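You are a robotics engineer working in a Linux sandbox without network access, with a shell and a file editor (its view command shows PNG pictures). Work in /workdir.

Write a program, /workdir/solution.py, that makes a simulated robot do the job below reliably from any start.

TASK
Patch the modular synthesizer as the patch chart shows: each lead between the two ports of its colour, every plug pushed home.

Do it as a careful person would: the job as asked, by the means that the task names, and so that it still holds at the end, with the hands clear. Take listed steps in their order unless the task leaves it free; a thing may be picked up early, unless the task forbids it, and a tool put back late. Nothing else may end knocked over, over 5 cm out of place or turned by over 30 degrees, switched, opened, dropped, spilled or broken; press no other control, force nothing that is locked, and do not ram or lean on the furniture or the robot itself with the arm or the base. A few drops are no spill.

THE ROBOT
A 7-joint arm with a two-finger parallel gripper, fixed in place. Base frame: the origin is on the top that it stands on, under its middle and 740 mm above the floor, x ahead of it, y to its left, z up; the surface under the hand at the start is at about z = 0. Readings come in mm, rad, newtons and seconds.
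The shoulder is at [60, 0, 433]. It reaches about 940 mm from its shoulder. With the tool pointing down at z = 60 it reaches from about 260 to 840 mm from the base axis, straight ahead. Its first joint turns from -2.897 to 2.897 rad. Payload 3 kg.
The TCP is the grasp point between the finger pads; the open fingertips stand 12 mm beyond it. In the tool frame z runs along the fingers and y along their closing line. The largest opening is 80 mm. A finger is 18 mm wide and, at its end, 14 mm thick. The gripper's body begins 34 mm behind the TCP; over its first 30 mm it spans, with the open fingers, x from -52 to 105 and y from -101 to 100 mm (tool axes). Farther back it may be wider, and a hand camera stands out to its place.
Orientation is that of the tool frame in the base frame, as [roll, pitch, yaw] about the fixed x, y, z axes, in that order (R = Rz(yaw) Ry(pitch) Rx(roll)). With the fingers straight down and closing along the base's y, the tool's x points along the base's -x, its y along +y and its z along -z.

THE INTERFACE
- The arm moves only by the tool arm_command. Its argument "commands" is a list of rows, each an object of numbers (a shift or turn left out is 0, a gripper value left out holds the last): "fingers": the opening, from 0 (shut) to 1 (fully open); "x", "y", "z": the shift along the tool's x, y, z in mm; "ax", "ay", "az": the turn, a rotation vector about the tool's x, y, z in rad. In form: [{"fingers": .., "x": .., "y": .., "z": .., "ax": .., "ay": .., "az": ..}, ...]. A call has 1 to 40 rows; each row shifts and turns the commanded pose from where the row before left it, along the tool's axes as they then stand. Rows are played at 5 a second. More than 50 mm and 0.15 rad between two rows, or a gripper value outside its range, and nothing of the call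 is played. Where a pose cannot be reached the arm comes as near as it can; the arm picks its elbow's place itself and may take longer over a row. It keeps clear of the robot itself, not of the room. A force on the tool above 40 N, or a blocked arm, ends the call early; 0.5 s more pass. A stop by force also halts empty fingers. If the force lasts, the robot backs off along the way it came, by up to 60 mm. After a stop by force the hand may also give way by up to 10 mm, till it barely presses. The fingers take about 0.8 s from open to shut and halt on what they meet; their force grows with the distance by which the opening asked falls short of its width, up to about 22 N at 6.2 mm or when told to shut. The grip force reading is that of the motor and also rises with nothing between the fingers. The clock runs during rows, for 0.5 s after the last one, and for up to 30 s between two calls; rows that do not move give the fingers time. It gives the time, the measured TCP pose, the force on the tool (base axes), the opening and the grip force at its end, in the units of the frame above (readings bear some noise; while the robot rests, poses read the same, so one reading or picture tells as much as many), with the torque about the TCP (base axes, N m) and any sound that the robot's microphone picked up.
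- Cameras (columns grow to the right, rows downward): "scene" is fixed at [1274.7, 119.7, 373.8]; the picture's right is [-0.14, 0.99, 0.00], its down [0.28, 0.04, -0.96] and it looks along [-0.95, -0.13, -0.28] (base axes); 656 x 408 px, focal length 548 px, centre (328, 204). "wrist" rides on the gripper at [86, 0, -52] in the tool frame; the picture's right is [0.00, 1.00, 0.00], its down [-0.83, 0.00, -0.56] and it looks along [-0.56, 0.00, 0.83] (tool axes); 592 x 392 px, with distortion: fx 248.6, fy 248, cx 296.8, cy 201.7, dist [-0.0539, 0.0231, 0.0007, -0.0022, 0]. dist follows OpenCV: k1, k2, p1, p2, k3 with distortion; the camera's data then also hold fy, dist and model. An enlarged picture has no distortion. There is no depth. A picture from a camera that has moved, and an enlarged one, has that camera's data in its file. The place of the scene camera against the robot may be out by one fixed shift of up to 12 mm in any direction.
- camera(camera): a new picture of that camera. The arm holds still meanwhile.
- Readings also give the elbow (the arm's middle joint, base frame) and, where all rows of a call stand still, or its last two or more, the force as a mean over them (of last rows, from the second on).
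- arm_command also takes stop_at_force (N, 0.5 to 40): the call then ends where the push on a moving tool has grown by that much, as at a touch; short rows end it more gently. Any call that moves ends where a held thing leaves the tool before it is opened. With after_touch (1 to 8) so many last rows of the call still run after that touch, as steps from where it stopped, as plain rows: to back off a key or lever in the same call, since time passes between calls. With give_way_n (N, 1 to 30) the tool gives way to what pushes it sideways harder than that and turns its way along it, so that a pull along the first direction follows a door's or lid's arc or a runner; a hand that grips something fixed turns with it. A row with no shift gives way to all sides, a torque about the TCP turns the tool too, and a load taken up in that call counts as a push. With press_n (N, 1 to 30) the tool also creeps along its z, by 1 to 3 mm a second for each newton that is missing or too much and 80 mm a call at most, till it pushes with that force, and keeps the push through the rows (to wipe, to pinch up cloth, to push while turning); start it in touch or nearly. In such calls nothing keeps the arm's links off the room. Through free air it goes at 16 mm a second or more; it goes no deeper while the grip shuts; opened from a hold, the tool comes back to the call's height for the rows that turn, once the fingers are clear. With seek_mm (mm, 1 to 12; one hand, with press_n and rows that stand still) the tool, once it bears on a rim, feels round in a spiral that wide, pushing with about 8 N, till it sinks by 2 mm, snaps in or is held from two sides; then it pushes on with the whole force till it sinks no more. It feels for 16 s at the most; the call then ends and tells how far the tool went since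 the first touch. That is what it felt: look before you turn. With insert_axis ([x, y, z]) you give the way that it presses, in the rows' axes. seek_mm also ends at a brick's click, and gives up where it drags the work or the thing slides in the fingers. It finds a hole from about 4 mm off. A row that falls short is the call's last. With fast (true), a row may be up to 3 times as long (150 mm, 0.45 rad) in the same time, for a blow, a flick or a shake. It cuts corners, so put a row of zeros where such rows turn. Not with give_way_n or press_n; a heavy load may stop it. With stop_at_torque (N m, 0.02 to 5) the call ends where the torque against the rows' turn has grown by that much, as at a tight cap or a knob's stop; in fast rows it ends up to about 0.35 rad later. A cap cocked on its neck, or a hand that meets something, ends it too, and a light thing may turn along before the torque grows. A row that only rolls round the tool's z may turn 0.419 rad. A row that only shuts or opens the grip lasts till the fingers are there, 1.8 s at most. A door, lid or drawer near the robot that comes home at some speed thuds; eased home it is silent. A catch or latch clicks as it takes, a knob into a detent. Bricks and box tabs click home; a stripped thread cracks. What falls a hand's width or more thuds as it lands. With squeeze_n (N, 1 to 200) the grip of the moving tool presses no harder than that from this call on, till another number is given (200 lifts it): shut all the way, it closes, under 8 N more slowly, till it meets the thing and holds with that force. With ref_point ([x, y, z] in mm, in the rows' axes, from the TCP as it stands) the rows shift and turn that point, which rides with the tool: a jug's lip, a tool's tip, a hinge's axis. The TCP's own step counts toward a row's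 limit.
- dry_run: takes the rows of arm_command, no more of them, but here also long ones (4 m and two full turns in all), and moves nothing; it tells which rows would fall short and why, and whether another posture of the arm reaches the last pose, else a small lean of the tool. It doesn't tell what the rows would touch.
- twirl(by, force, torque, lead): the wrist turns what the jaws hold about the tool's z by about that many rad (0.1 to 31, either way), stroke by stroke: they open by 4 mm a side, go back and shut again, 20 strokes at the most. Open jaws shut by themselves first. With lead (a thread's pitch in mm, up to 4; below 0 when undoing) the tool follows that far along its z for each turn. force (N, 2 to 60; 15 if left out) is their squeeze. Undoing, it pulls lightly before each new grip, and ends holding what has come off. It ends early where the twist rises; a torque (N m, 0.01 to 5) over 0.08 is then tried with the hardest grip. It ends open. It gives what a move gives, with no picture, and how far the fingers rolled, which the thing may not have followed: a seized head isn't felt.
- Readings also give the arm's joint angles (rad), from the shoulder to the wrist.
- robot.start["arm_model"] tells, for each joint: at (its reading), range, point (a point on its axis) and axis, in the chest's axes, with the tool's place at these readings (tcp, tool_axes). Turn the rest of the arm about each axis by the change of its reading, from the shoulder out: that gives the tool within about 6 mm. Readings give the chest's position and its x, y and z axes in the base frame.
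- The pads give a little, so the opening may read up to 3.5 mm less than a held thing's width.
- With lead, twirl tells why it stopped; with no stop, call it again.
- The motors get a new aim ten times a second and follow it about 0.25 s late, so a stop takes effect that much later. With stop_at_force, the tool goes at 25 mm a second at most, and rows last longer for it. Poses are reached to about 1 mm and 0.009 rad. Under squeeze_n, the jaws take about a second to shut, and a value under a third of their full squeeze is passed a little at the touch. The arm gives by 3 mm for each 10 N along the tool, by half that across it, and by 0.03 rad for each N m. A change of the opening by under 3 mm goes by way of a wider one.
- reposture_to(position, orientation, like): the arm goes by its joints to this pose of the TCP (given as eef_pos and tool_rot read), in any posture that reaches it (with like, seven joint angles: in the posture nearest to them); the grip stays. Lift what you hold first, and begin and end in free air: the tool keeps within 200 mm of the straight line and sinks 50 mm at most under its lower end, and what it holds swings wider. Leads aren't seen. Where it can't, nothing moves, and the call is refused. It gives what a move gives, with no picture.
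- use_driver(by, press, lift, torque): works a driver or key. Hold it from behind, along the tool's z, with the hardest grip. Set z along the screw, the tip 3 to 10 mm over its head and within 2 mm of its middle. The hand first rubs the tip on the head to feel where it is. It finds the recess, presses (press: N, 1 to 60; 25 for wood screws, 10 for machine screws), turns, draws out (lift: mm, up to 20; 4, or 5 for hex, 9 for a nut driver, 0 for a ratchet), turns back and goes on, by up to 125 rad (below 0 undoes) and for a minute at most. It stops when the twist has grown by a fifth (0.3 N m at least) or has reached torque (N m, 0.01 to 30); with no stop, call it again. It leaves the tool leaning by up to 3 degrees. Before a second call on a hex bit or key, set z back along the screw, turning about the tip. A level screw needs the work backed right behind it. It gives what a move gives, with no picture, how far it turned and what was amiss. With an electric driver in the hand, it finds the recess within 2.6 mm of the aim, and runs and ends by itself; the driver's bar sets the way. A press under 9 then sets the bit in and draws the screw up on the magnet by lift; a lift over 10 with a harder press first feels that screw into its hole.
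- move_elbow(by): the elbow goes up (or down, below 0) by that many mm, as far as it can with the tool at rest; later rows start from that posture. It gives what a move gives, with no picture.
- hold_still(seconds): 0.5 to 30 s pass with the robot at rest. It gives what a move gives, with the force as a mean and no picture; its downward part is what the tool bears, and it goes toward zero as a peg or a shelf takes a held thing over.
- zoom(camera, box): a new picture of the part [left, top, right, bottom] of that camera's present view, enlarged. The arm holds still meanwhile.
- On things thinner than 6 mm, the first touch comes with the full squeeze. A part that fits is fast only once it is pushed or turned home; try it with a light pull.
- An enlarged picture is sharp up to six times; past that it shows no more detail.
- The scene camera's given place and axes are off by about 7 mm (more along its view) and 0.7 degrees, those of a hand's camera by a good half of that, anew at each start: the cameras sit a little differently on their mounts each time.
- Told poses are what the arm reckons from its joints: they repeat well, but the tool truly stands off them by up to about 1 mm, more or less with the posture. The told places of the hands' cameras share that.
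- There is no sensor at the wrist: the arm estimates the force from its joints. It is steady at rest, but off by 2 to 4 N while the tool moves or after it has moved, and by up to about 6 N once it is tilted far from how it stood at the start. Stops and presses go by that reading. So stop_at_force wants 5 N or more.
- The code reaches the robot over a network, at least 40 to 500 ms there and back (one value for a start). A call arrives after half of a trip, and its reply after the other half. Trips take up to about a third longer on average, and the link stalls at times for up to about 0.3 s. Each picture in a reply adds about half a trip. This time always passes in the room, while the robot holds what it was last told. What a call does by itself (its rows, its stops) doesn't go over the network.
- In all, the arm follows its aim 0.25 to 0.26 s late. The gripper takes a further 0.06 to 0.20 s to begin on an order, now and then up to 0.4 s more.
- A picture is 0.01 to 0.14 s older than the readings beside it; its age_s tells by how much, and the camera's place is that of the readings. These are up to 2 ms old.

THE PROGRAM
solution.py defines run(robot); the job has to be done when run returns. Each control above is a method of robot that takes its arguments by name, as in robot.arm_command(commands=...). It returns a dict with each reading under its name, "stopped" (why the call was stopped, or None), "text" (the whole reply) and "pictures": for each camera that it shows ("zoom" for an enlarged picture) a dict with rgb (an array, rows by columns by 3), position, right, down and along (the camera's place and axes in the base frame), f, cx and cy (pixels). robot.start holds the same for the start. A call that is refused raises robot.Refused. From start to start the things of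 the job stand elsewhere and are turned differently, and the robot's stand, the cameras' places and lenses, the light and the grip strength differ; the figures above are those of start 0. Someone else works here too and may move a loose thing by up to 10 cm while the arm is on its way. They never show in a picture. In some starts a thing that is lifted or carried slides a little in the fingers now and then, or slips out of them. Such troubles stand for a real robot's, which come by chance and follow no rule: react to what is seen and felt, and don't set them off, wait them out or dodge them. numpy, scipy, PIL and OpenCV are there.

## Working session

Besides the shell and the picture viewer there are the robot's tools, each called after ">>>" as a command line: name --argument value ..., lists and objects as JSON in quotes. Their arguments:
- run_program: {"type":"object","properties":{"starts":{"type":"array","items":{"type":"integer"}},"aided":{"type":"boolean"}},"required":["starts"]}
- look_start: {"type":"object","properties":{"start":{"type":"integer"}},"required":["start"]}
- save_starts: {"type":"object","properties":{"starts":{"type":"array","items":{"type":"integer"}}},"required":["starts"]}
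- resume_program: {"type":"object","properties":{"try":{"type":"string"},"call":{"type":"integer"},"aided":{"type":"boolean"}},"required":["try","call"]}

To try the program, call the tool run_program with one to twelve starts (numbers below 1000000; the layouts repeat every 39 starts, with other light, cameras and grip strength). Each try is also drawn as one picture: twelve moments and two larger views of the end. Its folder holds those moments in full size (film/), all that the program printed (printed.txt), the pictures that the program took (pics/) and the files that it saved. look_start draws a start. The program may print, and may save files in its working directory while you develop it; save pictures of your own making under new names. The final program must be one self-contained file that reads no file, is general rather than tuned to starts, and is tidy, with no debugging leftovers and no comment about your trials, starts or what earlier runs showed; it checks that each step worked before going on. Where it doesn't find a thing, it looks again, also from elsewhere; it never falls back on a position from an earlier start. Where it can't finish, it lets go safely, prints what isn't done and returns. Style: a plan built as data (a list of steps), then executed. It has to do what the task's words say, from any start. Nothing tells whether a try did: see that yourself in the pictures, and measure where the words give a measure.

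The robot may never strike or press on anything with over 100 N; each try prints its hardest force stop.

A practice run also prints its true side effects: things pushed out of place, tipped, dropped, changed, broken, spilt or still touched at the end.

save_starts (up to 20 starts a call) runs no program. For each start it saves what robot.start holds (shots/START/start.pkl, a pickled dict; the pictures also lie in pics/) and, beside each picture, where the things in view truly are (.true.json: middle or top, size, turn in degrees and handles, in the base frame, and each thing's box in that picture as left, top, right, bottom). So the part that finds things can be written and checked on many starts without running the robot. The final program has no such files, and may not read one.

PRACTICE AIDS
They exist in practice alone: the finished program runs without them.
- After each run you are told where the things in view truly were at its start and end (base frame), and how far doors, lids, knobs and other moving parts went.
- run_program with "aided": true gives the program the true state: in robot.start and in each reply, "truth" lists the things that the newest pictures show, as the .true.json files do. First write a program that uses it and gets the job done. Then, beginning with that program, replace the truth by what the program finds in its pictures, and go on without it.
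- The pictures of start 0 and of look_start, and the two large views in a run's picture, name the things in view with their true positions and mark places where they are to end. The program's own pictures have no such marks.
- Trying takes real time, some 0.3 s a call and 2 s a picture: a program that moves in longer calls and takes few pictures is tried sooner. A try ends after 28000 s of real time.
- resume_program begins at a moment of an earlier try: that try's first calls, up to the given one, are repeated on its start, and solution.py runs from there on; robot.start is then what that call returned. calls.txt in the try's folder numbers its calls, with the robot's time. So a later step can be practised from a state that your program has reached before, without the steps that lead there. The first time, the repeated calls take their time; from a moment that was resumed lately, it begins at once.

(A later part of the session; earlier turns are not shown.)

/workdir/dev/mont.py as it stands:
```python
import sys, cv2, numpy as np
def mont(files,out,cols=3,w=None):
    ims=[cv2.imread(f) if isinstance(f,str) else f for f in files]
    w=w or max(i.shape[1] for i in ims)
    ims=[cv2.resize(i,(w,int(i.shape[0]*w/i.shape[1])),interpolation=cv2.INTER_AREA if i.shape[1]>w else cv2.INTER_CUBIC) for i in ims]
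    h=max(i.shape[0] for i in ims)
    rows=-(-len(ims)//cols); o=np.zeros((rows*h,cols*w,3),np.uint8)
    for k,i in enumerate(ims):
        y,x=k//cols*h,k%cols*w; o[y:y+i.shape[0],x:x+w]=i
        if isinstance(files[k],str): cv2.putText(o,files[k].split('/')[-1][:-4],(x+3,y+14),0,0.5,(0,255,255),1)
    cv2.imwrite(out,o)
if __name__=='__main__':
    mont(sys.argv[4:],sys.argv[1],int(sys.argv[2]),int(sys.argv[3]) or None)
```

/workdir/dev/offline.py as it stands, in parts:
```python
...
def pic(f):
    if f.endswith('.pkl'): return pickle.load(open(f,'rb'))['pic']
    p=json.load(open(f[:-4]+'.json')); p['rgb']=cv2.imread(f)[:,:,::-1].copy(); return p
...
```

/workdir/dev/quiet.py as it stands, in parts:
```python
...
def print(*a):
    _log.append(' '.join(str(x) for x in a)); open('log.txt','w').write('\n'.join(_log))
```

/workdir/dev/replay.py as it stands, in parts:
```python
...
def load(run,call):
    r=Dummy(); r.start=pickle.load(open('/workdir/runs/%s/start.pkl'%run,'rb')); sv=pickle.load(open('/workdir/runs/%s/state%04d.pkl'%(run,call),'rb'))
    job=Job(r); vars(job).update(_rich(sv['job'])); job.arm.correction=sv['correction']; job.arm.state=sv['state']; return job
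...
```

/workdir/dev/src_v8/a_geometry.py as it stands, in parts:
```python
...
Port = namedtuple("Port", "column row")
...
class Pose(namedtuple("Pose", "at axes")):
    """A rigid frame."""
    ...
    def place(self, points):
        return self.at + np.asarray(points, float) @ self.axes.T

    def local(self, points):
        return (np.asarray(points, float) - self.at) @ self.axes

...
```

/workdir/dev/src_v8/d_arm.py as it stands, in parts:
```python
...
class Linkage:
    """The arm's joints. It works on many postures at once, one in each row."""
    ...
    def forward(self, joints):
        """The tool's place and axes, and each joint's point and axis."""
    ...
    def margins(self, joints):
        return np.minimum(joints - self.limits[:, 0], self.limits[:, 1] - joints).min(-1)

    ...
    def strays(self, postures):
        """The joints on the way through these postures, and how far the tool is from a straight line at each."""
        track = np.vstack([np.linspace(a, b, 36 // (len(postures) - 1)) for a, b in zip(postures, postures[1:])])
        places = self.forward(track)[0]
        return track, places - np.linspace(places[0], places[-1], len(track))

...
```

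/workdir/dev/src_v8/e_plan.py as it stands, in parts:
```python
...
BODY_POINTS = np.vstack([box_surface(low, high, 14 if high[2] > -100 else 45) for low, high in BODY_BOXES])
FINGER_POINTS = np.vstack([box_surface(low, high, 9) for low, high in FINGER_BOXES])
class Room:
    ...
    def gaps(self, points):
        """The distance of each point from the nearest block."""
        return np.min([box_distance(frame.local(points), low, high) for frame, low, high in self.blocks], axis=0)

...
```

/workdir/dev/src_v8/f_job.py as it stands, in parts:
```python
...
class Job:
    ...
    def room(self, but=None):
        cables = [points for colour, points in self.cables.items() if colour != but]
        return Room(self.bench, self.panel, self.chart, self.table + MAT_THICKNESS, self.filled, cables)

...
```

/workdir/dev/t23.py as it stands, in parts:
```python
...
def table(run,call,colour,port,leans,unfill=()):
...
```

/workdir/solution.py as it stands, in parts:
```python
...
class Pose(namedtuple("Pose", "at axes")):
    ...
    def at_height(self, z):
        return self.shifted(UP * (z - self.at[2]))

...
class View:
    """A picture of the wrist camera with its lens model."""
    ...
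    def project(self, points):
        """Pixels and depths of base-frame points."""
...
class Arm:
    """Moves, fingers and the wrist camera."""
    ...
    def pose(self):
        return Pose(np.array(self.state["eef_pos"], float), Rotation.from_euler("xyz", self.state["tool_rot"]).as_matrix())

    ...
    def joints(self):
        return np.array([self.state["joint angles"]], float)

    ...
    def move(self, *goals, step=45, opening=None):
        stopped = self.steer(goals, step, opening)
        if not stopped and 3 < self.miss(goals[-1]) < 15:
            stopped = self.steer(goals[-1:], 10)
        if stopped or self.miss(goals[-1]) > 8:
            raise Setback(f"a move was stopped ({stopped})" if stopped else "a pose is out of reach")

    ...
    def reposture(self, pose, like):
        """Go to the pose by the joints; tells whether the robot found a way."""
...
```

View /tmp/m.png

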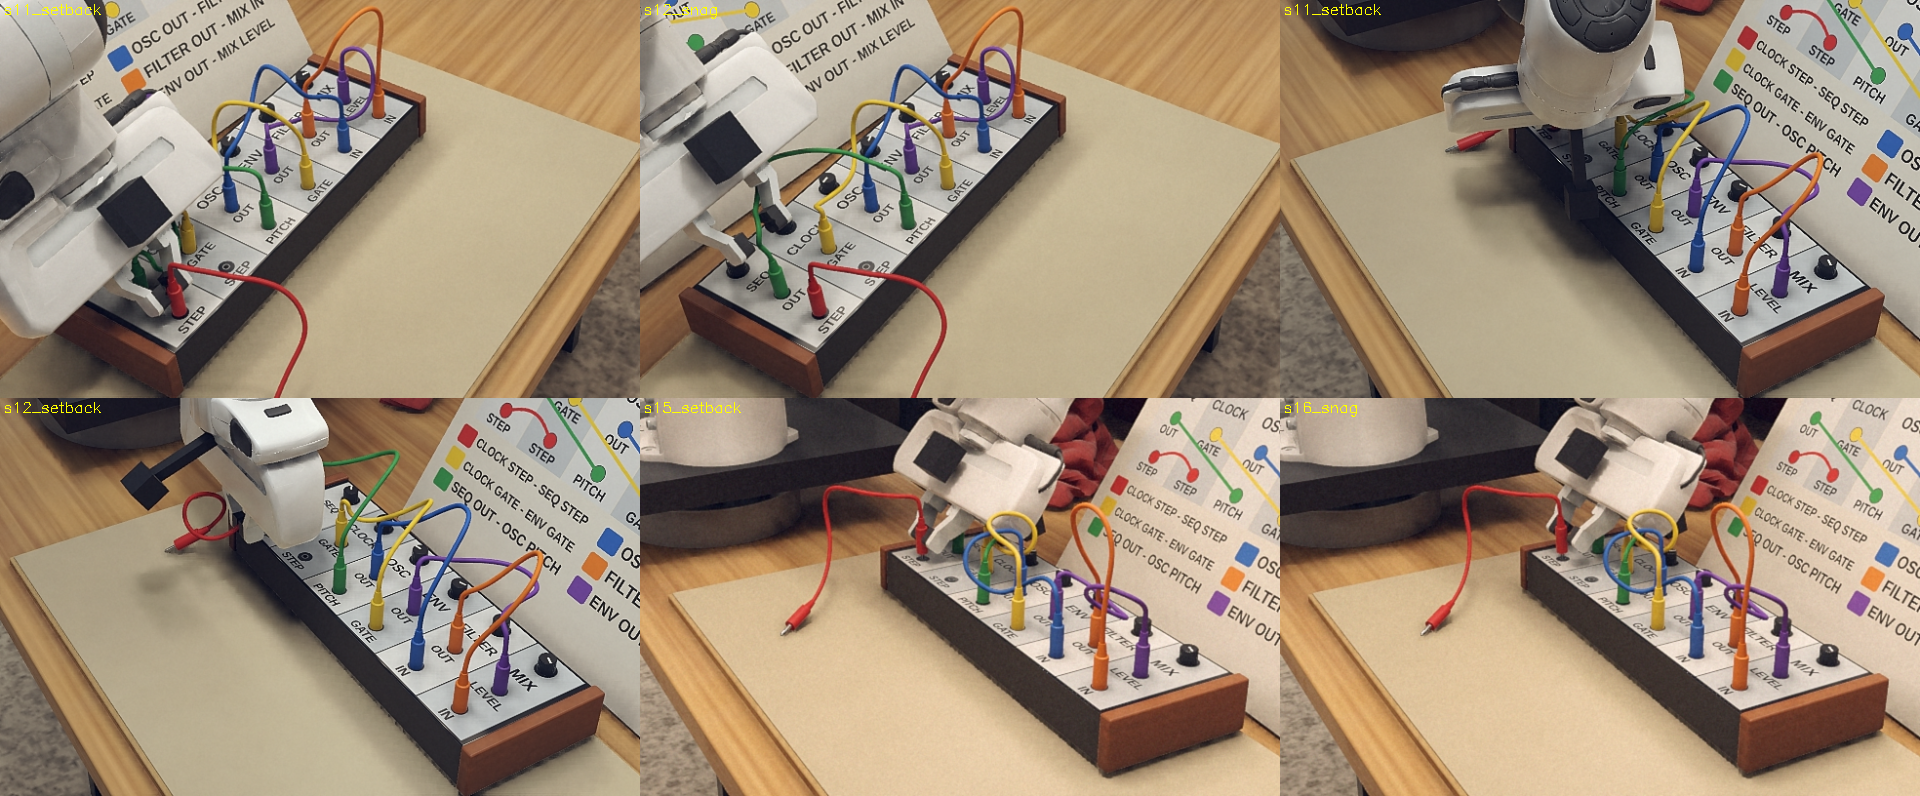

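```bash
cd /workdir && cat dev/t23.py | head -40; sed -n 1,30p dev/replay.py; awk '/STEP plug_in red 0F 851/{f=1} f' runs/029_start48/log.txt | grep 'rises red\|STEP\|DOUBT\|UNFILLED' ; awk '/STEP plug_in red 0F 868/{f=1} f' runs/029_start58/log.txt | grep -B2 'rises red'
```

```text
exec(open('/workdir/dev/replay.py').read())
U=dict(yellow=-220,blue=-132,purple=-44,red=44,green=132,orange=220)
def table(run,call,colour,port,leans,unfill=()):
    job=load(run,call); arm=job.arm
    for c,p in unfill: job.filled.pop(p,None); job.cables[c]=np.zeros((0,3))
    room=job.room(but=colour); cable=job.cables[colour]; F=job.panel.axes
    plugs=[Plug(job.panel.place([U[colour]+u,-74.2,-40.5]),F[:,1]) for u in (-22,22)]
    grips=[g for p in plugs for g in grips_for(p,cable,room,[o for o in plugs if o is not p]) if g.cost<12]
    print(run,colour,port)
    for lean in leans:
        P=Planner(arm.linkage,room,job.jack(port),job.jack((set(job.patch[colour])-{port}).pop()),False,[]); P.sides=[turn(UP*np.radians(lean))@F[:,1]]
        print(lean,end=' '); P.best_route(grips)
if __name__=='__main__':
    L=(-20,-10,0,10,20,30,40)
    table('025_start19',132,'blue',Port(2,1),L); table('027_start19',278,'yellow',Port(1,1),L); table('027_start19',349,'green',Port(0,1),L)
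    table('027_start19',349,'red',Port(0,0),L)
exec(open('/workdir/dev/offline.py').read())
_h=open('/workdir/dev/hooks.py').read(); exec(_h[_h.index('def _plain'):_h.index('def checkpoint')])
class Dummy:
    class Refused(Exception): pass
def load(run,call):
    r=Dummy(); r.start=pickle.load(open('/workdir/runs/%s/start.pkl'%run,'rb')); sv=pickle.load(open('/workdir/runs/%s/state%04d.pkl'%(run,call),'rb'))
    job=Job(r); vars(job).update(_rich(sv['job'])); job.arm.correction=sv['correction']; job.arm.state=sv['state']; return job
def views_of(job,run,nums): return [View(pic(glob.glob('/workdir/runs/%s/pics/%03d_*.png'%(run,n))[0]),job.arm.correction) for n in nums]
def states(run): return sorted(int(f[-8:-4]) for f in glob.glob('/workdir/runs/%s/state*.pkl'%run))
STEP plug_in red 0F 851.8 call 343
rises red 0.2 inf
STEP plug_in red 1F 864.6 call 351
rises red 0.2 inf
STEP plug_in red 1F 905.1 call 368
rises red inf inf
DOUBT red Port(column=0, row=0)
STEP inspect 963.8 call 392
rises red None -0.2
follow 0.781
  rise [ 0.1  -0.45  0.26] [ 0.02 -0.02 -1.  ] [1.   0.81 1.  ]
rises red 0.3 inf
--
follow 0.793
  rise [-0.01 -0.23 -0.1 ] [ 0.02  0.   -1.  ] [1.   0.83 1.  ]
rises red -0.1 inf
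--
  rise [ 0.49 -0.69  1.59] [ 0.03 -0.02 -1.  ] [0.96 0.92 0.92 1.   1.   0.71]
  rise [ 0.56 -0.61 -0.6 ] [ 0. -0. -1.] [1.   1.   1.   1.   0.73 1.  ]
rises red 1.6 -0.6
```

```bash
cd /workdir && cat > /tmp/t.py <<'EOF'
import sys
src=open('/workdir/dev/t23.py').read().replace("if __name__=='__main__':","if 0:"); exec(src)
for run,call in eval(sys.argv[1]):
    table(run,call,'red',Port(1,0),(60,90,110,120,130,140,150,-130))
EOF
(python3 /tmp/t.py "[('029_start58',311),('029_start48',306)]" > /tmp/a.txt 2>&1 &); python3 /tmp/t.py "[('029_start49',388),('029_start89',351)]" > /tmp/b.txt 2>&1; sleep 15; cat /tmp/a.txt /tmp/b.txt
```

```text
029_start58 red Port(column=1, row=0)
60 route none 120 100
90 route none 122 100
110 route none 126 100
120 route slant 43 skew -0 lean 120 cost 18.2 grip 1.8 n 153 via [  97. -172.   74.] [ 15. -26.  28.]
130 route slant 43 skew -0 lean 130 cost 22.0 grip 1.8 n 132 via [ 103. -180.   74.] [ 15. -26.  28.]
140 route slant 43 skew -0 lean 140 cost 27.2 grip 1.8 n 135 via [ 110. -187.   74.] [ 15. -26.  28.]
150 route slant 43 skew -0 lean 150 cost 31.5 grip 1.8 n 133 via [ 117. -193.   74.] [ 16. -26.  28.]
-130 route slant 43 skew -0 lean -130 cost 24.0 grip 1.8 n 138 via [-103. -180.   74.] [-15. -26.  73.]
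029_start48 red Port(column=1, row=0)
60 route none 114 96
90 route none 116 96
110 route slant 43 skew -0 lean 110 cost 15.7 grip 1.8 n 147 via [  93. -164.   74.] [ 15. -26.  73.]
120 route slant 43 skew -0 lean 120 cost 16.8 grip 1.8 n 149 via [  97. -172.   74.] [ 15. -26.  73.]
130 route slant 48 skew -0 lean 130 cost 20.1 grip 1.9 n 138 via [ 103. -180.   74.] [ 15. -26.  73.]
140 route slant 48 skew -0 lean 140 cost 24.7 grip 1.9 n 135 via [ 110. -187.   74.] [ 15. -26.  73.]
150 route slant 48 skew -0 lean 150 cost 30.2 grip 1.9 n 141 via [ 117. -193.   74.] [ 16. -26.  73.]
-130 route slant 43 skew -0 lean -130 cost 25.2 grip 1.8 n 131 via [-103. -180.   74.] [-15. -26.  73.]
029_start49 red Port(column=1, row=0)
60 route none 120 100
90 route none 122 100
110 route none 126 100
120 route slant 36 skew -0 lean 120 cost 24.5 grip 6.4 n 147 via [  97. -172.   74.] [ 15. -26.  10.]
130 route slant 43 skew -0 lean 130 cost 22.1 grip 1.8 n 148 via [ 103. -180.   74.] [ 15. -26.  10.]
140 route slant 43 skew -0 lean 140 cost 27.2 grip 1.8 n 144 via [ 110. -187.   74.] [ 15. -26.  10.]
150 route slant 48 skew -0 lean 150 cost 32.5 grip 1.9 n 139 via [ 117. -193.   74.] [ 16. -26.  10.]
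-130 route slant 43 skew -0 lean -130 cost 29.0 grip 1.8 n 151 via [-103. -180.   74.] [-15. -26.  28.]
029_start89 red Port(column=1, row=0)
60 route none 114 97
90 route none 116 97
110 route none 120 97
120 route slant 43 skew -0 lean 120 cost 17.4 grip 1.8 n 149 via [  97. -172.   74.] [ 15. -26.  28.]
130 route slant 43 skew -0 lean 130 cost 20.5 grip 1.8 n 125 via [ 103. -180.   74.] [ 15. -26.  28.]
140 route slant 43 skew -0 lean 140 cost 25.8 grip 1.8 n 126 via [ 110. -187.   74.] [ 15. -26.  28.]
150 route slant 43 skew -0 lean 150 cost 30.8 grip 1.8 n 124 via [ 117. -193.   74.] [ 16. -26.  28.]
-130 route slant 40 skew -0 lean -130 cost 24.7 grip 2.9 n 135 via [-103. -180.   74.] [-15. -26.  73.]
```

```bash
cd /workdir && cat > /tmp/t.py <<'EOF'
exec(open('/workdir/dev/replay.py').read())
import re
for run in sorted(glob.glob('/workdir/runs/029_*')):
    L=Linkage(pickle.load(open(run+'/start.pkl','rb'))); q=None; oks=[]
    for l in open(run+'/log.txt'):
        arr=[np.array(a.split(),float) for a in re.findall(r'\[([-\d\. e]+)\]',l) if len(a.split())==7]
        if l.startswith('  move'): q=arr[0]; continue
        if l.startswith('  refused'): a,b=arr; ok=False
        elif l.startswith('  reposture') and q is not None: a,b=q,arr[0]; ok=True; q=arr[0]+arr[1]
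        else: continue
        tr,st=L.strays([a,b]); pl=L.forward(tr)[0]; dip=min(pl[0,2],pl[-1,2])-pl[:,2].min(); s=np.linalg.norm(st,axis=1).max()
        if not ok: print(run[-7:],'REFUSED stray %.0f dip %.0f'%(s,dip),pl[0].round(),pl[-1].round(),b,'margin %.2f'%L.margins(b))
        else: oks.append((s,dip))
    print(run[-7:],'ok',len(oks),np.max(oks,0), sorted(round(o[1]) for o in oks)[-4:])
EOF
python3 /tmp/t.py; awk '/STEP plug_in blue 4F 403/{f=1} f' runs/029_start49/log.txt | grep -v '  cand\|^read\|^adjust\|^follow\|rise' | cut -c1-210 | sed -n '7,22p'; python3 dev/mont.py /tmp/m.png 3 640 runs/029_start49/s0[5678]*.png runs/029_start49/s1[79]*.png
```

```text
start41 ok 10 [70.79 66.54] [13, 16, 24, 67]
start43 REFUSED stray 32 dip 30 [561.  -1. 355.] [494.  -4. 354.] [-1.63  0.59  1.74  2.29 -0.57  1.35 -1.54] margin 0.75
start43 REFUSED stray 20 dip 17 [548. -12. 351.] [528. -24. 354.] [-1.58  0.38  1.64  2.24 -0.5   1.23 -1.44] margin 0.80
start43 ok 32 [84.92 44.66] [18, 35, 43, 45]
start44 ok 11 [40.68 23.28] [13, 16, 19, 23]
start45 ok 10 [38.28 21.85] [18, 18, 19, 22]
start48 ok 30 [64.43 54.87] [21, 30, 40, 55]
start49 REFUSED stray 32 dip 25 [388.  35. 361.] [370.  37. 351.] [-1.48  0.62  1.9   2.46 -0.68  1.78 -3.12] margin 0.53
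start49 ok 49 [69.93 38.99] [24, 26, 28, 39]
start52 ok 26 [68.87 49.16] [41, 42, 43, 49]
start58 ok 30 [69.21 54.37] [19, 19, 28, 54]
start66 ok 26 [75.73 60.14] [50, 50, 54, 60]
start89 REFUSED stray 29 dip 24 [359.   0. 352.] [410.  -9. 357.] [-1.49  0.32  1.65  2.28 -0.41  1.71 -1.95] margin 0.76
start89 REFUSED stray 83 dip 39 [380. -79. 271.] [442. -20. 351.] [-2.06  0.85  2.03  2.64 -0.84  1.14 -3.08] margin 0.40
start89 REFUSED stray 28 dip 23 [357.  -4. 351.] [413. -10. 357.] [-1.46  0.28  1.66  2.29 -0.47  1.71 -1.99] margin 0.75
start89 REFUSED stray 33 dip 12 [311.   8. 350.] [373. -14. 352.] [ 0.94 -0.49 -0.55  2.77 -0.97  1.47 -0.61] margin 0.27
start89 ok 29 [59.59 34.62] [19, 20, 20, 35]
  move [572. -66. 185.] 3 miss 0.9 F 2 [-0.04  0.69 -0.43  1.97  1.17  1.54  0.4 ] dq 0.01
  move [653. -11. 171.] 3 miss 0.7 F 3 [ 0.09  0.75 -0.39  1.81  1.19  1.33  0.58] dq 0.02
  move [639.  -8. 350.] 4 miss 1.8 F 1 [ 0.21  0.35 -0.5   1.94  0.99  1.39  0.83] dq 0.01
route slant 54 skew 0 lean 160 cost 12.8 grip 5.7 n 509 via [-29. -80.  50.] [-10. -28.  28.]
  prepare inf [4.37 4.47 7.26] 3
  reposture [ 0.36 -0.58 -0.29  2.83 -0.    0.92 -1.87] [ 0.03  0.01 -0.03 -0.01 -0.02 -0.    0.01] None [ 0.53 -0.03 -0.4 ]
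  move [350.  42. 109.] 8 miss 0.7 F 1 [ 0.49  0.32 -0.3   2.77  1.01  0.47 -1.98] dq 0.04
pick blue [-166.83  -63.95  -35.32] [-0.46 -0.58 -0.67] refit [ 0.15 -0.17 -0.03] [0.88 1.   0.81 0.25] held [ 7.65  0.   19.89]
STOP stopped in row 3: the force on the tool passed its limit at 40 N (the readings are from af [345.3  48.1  62.1] left [-1.8   1.37 -7.8 ] [-0.6, 2.3, 1.2]
SETBACK a move was stopped (stopped in row 3: the force on the tool passed its limit at 40 N (the readings are from after the stop); the commanded pose is now the measured one)
snap 7 setback
  withdraw 0 1.613
  move [368.  22. 225.] 10 miss 1.2 F 2 [ 0.43 -0.16 -0.47  2.85  0.29  0.7  -1.45] dq 0.09
  move [396.  55. 350.] 4 miss 0.8 F 2 [ 0.34 -0.55 -0.19  2.82 -0.13  0.87 -0.93] dq 0.02
STEP plug_in blue 4F 455.0 call 197
  prepare 2.187 [2.95 3.   3.33] 6
```

View /tmp/m.png

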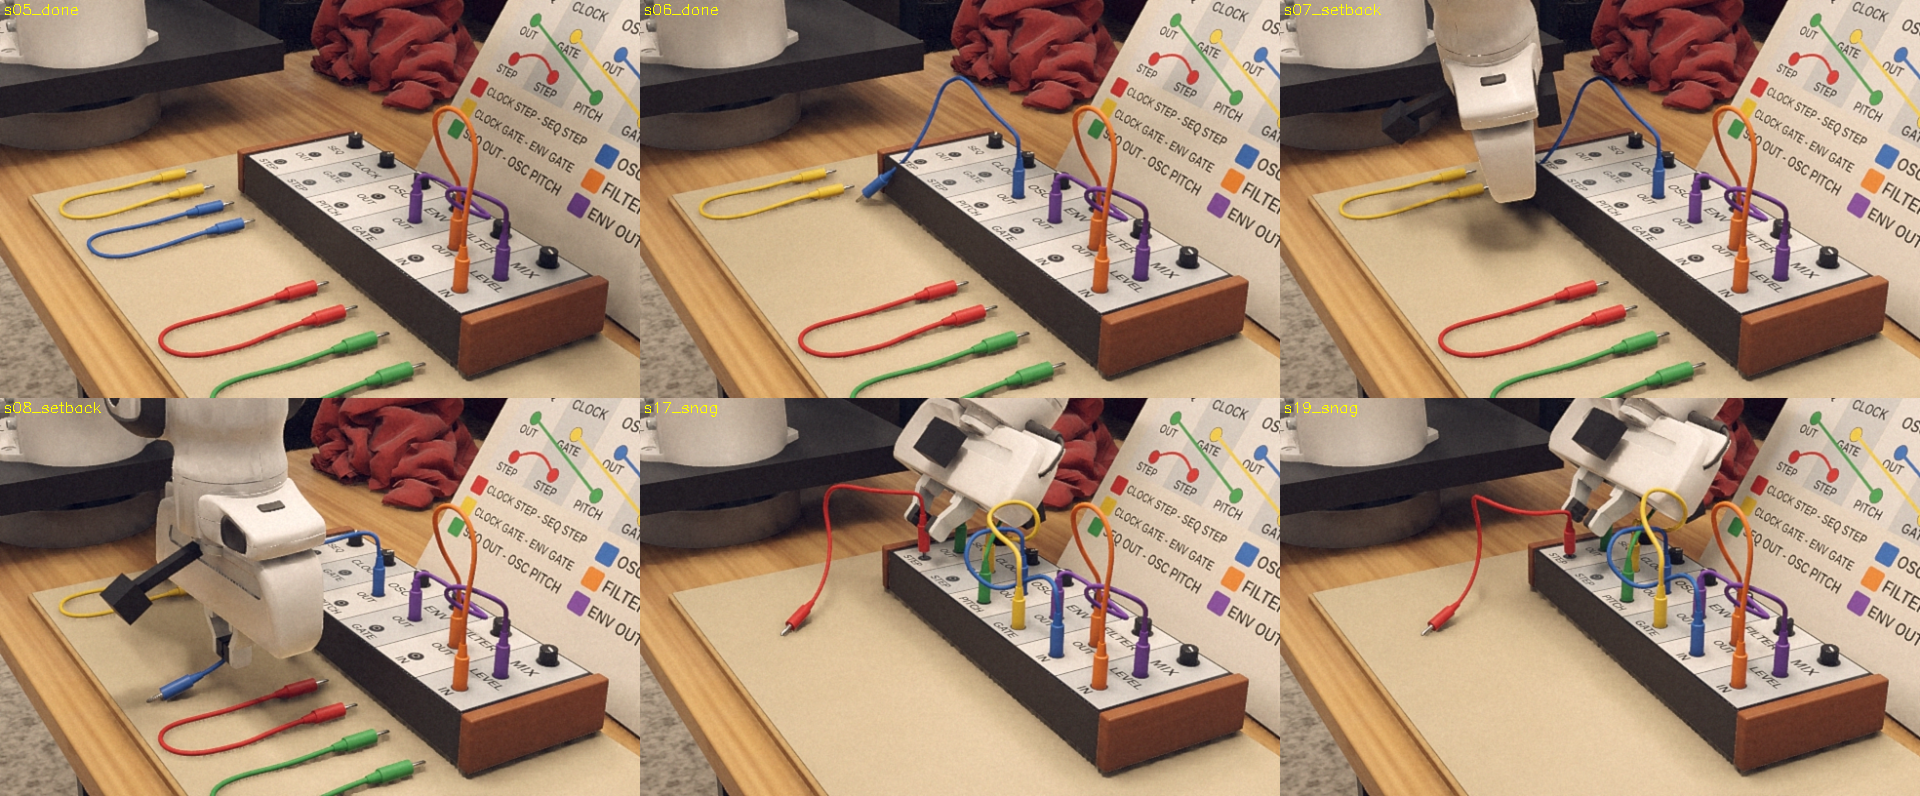

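```bash
cd /workdir && cat > /tmp/t.py <<'EOF'
exec(open('/workdir/dev/replay.py').read())
import re
job=load('029_start49',177); L=job.arm.linkage; room=job.room(but='blue')
ax=L.forward(np.array([[0.49,0.32,-0.3,2.77,1.01,0.47,-1.98]]))[1][0]; h=Pose(np.array([345.3,48.1,62.1]),ax)
print(job.panel.local(h.at),job.panel.axes.T@ax)
for P in (FINGER_POINTS,BODY_POINTS):
    w=h.place(P); g=room.gaps(w); print(g.min(),P[g.argmin()],job.panel.local(w[g.argmin()]))
rows=[]
for run in sorted(glob.glob('/workdir/runs/02[5-9]_*')):
    try: L=Linkage(pickle.load(open(run+'/start.pkl','rb')))
    except Exception: continue
    q=None
    for l in open(run+'/log.txt'):
        arr=[np.array(a.split(),float) for a in re.findall(r'\[([-\d\. e]+)\]',l) if len(a.split())==7]
        if l.startswith('  move'): q=arr[0]; continue
        if l.startswith('  refused'): a,b=arr; ok=False
        elif l.startswith('  reposture') and q is not None: a,b=q,arr[0]; ok=True; q=arr[0]+arr[1]
        else: continue
        tr,st=L.strays([a,b]); pl,ax,pts,_=L.forward(tr); s=np.linalg.norm(st,axis=1).max()
        if s<90: rows.append((ok,run[-11:],a,b,s,np.degrees(np.arccos(-ax[:,2,2]))[[0,18,-1]],pts[-1,3]))
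for r in rows:
    if not r[0] or (r[3][2]>1.45 and r[3][1]>0): print(int(r[0]),r[1],r[2],r[3],round(r[4]),r[5].round(),r[6].round())
EOF
python3 /tmp/t.py | cut -c1-200
```

```text
[-155.66  -65.36    6.04] [[-0.4  -0.88 -0.24]
 [-0.9   0.34  0.25]
 [-0.14  0.32 -0.94]]
5.500197640081552 [-9.  28.5 12. ] [-180.12  -44.43    5.15]
41.90537236824949 [-20.   -33.67 -37.  ] [-109.03  -68.2    32.88]
1 025_start16 [ 0.46 -0.01  0.49  2.34 -0.44  1.56 -0.43] [-1.53  0.37  1.83  2.38 -0.47  0.91 -2.65] 72 [49. 30.  1.] [143. -91. 735.]
0 029_start43 [-1.    0.17  1.08  2.13 -0.31  1.2   0.04] [-1.63  0.59  1.74  2.29 -0.57  1.35 -1.54] 32 [16. 20. 17.] [ 131. -169.  703.]
1 029_start43 [-1.2   0.15  1.19  2.02 -0.47  1.05 -0.76] [-2.02  1.01  2.02  2.68 -0.93  1.25 -3.13] 85 [16. 11.  0.] [  19. -256.  631.]
1 029_start43 [-1.03  0.74  1.8   2.4  -0.8   1.89 -3.12] [-1.18  0.29  1.52  2.29 -0.24  1.79 -1.94] 11 [44. 51. 53.] [172. -56. 735.]
0 029_start43 [-1.08  0.05  1.12  2.23 -0.25  1.09  0.07] [-1.58  0.38  1.64  2.24 -0.5   1.23 -1.44] 20 [15. 17. 14.] [ 141. -113.  728.]
1 029_start43 [-1.2   0.08  1.18  2.13 -0.37  0.97 -0.71] [-1.91  0.75  1.88  2.48 -0.82  1.1  -2.95] 59 [13.  8.  0.] [  68. -212.  681.]
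1 029_start43 [-1.33  0.71  1.88  2.45 -0.67  1.74 -3.  ] [-1.32  0.29  1.51  2.3  -0.17  1.79 -1.84] 12 [37. 49. 54.] [163. -72. 734.]
1 029_start48 [-1.24  0.48  1.2   1.94 -0.64  1.26  1.07] [-1.63  0.91  1.58  2.09 -0.96  1.27  0.77] 21 [13.  8.  1.] [ 128. -253.  628.]
0 029_start49 [-0.82  0.06  1.09  2.27 -0.26  1.77 -1.77] [-1.48  0.62  1.9   2.46 -0.68  1.78 -3.12] 32 [54. 55. 43.] [ 153. -154.  706.]
1 029_start49 [-1.58  0.93  2.    2.64 -0.9   1.2  -3.19] [-2.43  0.8   1.9   2.71  0.06  1.06  1.24] 13 [nan 26. 48.] [ -47. -195.  672.]
1 029_start49 [-1.82  0.74  1.93  3.04  1.75  0.21 -2.91] [-2.04  0.62  2.52  2.79 -0.44  0.92 -0.4 ] 69 [56. 49.  0.] [  45. -137.  729.]
1 029_start49 [-2.28  0.4   1.96  2.58  0.66  0.82  1.1 ] [-2.56  0.18  2.58  2.54  0.81  0.77  1.19] 15 [48. 42. 37.] [ 94. -30. 756.]
1 029_start49 [-2.4   0.56  2.48  2.86  0.51  0.58  1.49] [-1.32  0.15  1.69  2.27  0.04  1.45  0.71] 34 [37. 34. 34.] [149. -16. 747.]
1 029_start52 [ 0.18  0.33  1.3   2.24 -0.44  1.94 -0.88] [ 0.09  0.82  1.78  2.4  -0.86  2.    0.05] 15 [62. 59. 48.] [271. 100. 661.]
1 029_start58 [-1.63  0.91  2.    2.64 -0.88  1.18 -3.23] [-2.53  0.81  1.92  2.72  0.04  1.11  1.22] 15 [ 0. 26. 48.] [ -67. -184.  671.]
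1 029_start66 [ 0.89 -0.19 -0.17  2.5   0.37  1.44 -2.67] [ 0.2   0.32  1.67  2.34 -0.6   1.72 -0.18] 60 [41. 52. 49.] [133.  99. 736.]
0 029_start89 [-0.64 -0.14  0.72  2.42 -0.07  1.64 -0.81] [-1.49  0.32  1.65  2.28 -0.41  1.71 -1.95] 29 [47. 53. 45.] [149. -86. 735.]
0 029_start89 [-1.06  0.07  0.95  2.47 -0.29  1.34 -1.39] [-2.06  0.85  2.03  2.64 -0.84  1.14 -3.08] 83 [41. 32.  0.] [  25. -223.  669.]
0 029_start89 [-0.62 -0.2   0.76  2.47 -0.15  1.58 -0.9 ] [-1.46  0.28  1.66  2.29 -0.47  1.71 -1.99] 28 [47. 53. 46.] [150. -71. 739.]
0 029_start89 [ 0.14 -0.55 -0.23  2.78  0.07  1.35 -2.77] [ 0.94 -0.49 -0.55  2.77 -0.97  1.47 -0.61] 33 [28. 33. 49.] [ 44. -95. 745.]/tmp/t.py:20: RuntimeWarning: invalid value encountered in arccos
  if s<90: rows.append((ok,run[-11:],a,b,s,np.degrees(np.arccos(-ax[:,2,2]))[[0,18,-1]],pts[-1,3]))
```

```bash
cd /workdir && cat src/[a-z]_*.py > solution.py && cat >> solution.py <<'EOF'
np.set_printoptions(precision=2, suppress=True, linewidth=200)
def trace(*a): pass
def run(robot):
    arm=Arm(robot); L=arm.linkage; arm.move(arm.pose.at_height(380),opening=0)
    def go(q):
        q=np.array(q,float); return arm.reposture(Pose(*(p[0] for p in L.forward(q[None])[:2])),q)
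    pairs=[([-1.,0.17,1.08,2.13,-0.31,1.2,0.04],[-1.63,0.59,1.74,2.29,-0.57,1.35,-1.54]),([-1.08,0.05,1.12,2.23,-0.25,1.09,0.07],[-1.58,0.38,1.64,2.24,-0.5,1.23,-1.44]),
    ([-0.82,0.06,1.09,2.27,-0.26,1.77,-1.77],[-1.48,0.62,1.9,2.46,-0.68,1.78,-3.12]),([-0.64,-0.14,0.72,2.42,-0.07,1.64,-0.81],[-1.49,0.32,1.65,2.28,-0.41,1.71,-1.95]),
    ([-1.06,0.07,0.95,2.47,-0.29,1.34,-1.39],[-2.06,0.85,2.03,2.64,-0.84,1.14,-3.08]),([0.14,-0.55,-0.23,2.78,0.07,1.35,-2.77],[0.94,-0.49,-0.55,2.77,-0.97,1.47,-0.61])]
    for a,b in pairs:
        ok=go(a) or (go((arm.joints[0]+a)/2) and go(a)); r=go(b); res=[ok,r]
        if not r:
            for name,q in (('half',(np.array(a)+b)/2),('b',b)): res.append((name,go(q)))
        print(res,np.abs(arm.joints[0]-b).max().round(2))
EOF
cat > /tmp/t.py <<'EOF'
exec(open('/workdir/dev/replay.py').read())
job=load('029_start43',384); fs=sorted(glob.glob('/workdir/runs/029_start43/pics/*wrist.png'))[-6:]; out=[]
for f,s in ((fs[0],1),(fs[3],-1),(fs[4],-1),(fs[5],1)):
    v=View(pic(f),job.arm.correction); c=v.project(job.panel.place([s*172,-30,-10]))[0]; k=7; h=55
    M=np.array([[k,0,k*(h-c[0])],[0,k,k*(h-c[1])]],float); im=cv2.warpAffine(v.rgb,M,(2*h*k,2*h*k),flags=cv2.INTER_CUBIC)[:,:,::-1].copy()
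    for a,b in (((179,-41,1),(179,83,1)),((179,-41,1),(100,-41,1)),((179,-41,1),(179,-41,-46))):
        P=v.project(job.panel.place(np.linspace(a,b,30)*[s,1,1]))[0]@M[:,:2].T+M[:,2]
        for p in P: cv2.circle(im,tuple(int(x) for x in p),2,(0,255,0),-1)
    out.append(im)
cv2.imwrite('/tmp/m.png',cv2.resize(np.hstack(out),None,fx=.62,fy=.62,interpolation=cv2.INTER_AREA))
EOF
python3 /tmp/t.py
```

```text
(no output)
```

>>> run_program --starts '[89]' --aided true

```text
start 89: the program ran to its end; ended at 37 s after 13 calls; force stops 0; side effects: none; picture: runs/030_start89/film.png
truly, at the start (base frame, mm): red patch lead middle [552.0, -68.0, 14.0]; red plug middle [531.0, 14.0, 17.0], turned 0.0 degrees; red plug middle [575.0, 13.0, 17.0], turned 0.0 degrees; yellow patch lead middle [289.0, -66.0, 14.0]; yellow plug middle [267.0, 15.0, 17.0], turned 0.0 degrees; yellow plug middle [311.0, 15.0, 17.0], turned 0.0 degrees; green patch lead middle [640.0, -68.0, 14.0]; green plug middle [619.0, 13.0, 17.0], turned 0.0 degrees; green plug middle [663.0, 13.0, 17.0], turned 0.0 degrees; blue patch lead middle [376.0, -66.0, 14.0]; blue plug middle [355.0, 15.0, 17.0], turned 0.0 degrees; blue plug middle [399.0, 14.0, 17.0], turned 0.0 degrees; orange patch lead middle [729.0, -68.0, 14.0]; orange plug middle [707.0, 13.0, 17.0], turned 0.0 degrees; orange plug middle [751.0, 13.0, 17.0], turned 0.0 degrees; purple patch lead middle [465.0, -67.0, 14.0]
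truly, at the end (base frame, mm): red patch lead middle [552.0, -68.0, 14.0]; red plug middle [531.0, 14.0, 17.0], turned 0.0 degrees; red plug middle [575.0, 13.0, 17.0], turned 0.0 degrees; yellow patch lead middle [289.0, -66.0, 14.0]; yellow plug middle [267.0, 15.0, 17.0], turned 0.0 degrees; yellow plug middle [311.0, 15.0, 17.0], turned 0.0 degrees; green patch lead middle [640.0, -68.0, 14.0]; green plug middle [619.0, 13.0, 17.0], turned 0.0 degrees; green plug middle [663.0, 13.0, 17.0], turned 0.0 degrees; blue patch lead middle [376.0, -66.0, 14.0]; blue plug middle [355.0, 15.0, 17.0], turned 0.0 degrees; blue plug middle [399.0, 14.0, 17.0], turned 0.0 degrees; orange patch lead middle [729.0, -68.0, 14.0]; orange plug middle [707.0, 13.0, 17.0], turned 0.0 degrees; orange plug middle [751.0, 13.0, 17.0], turned 0.0 degrees; purple patch lead middle [465.0, -67.0, 14.0]
[True, True] 0.02
[True, True] 0.03
[True, True] 0.06
[True, True] 0.05
[True, True] 0.05
[True, True] 0.05
```

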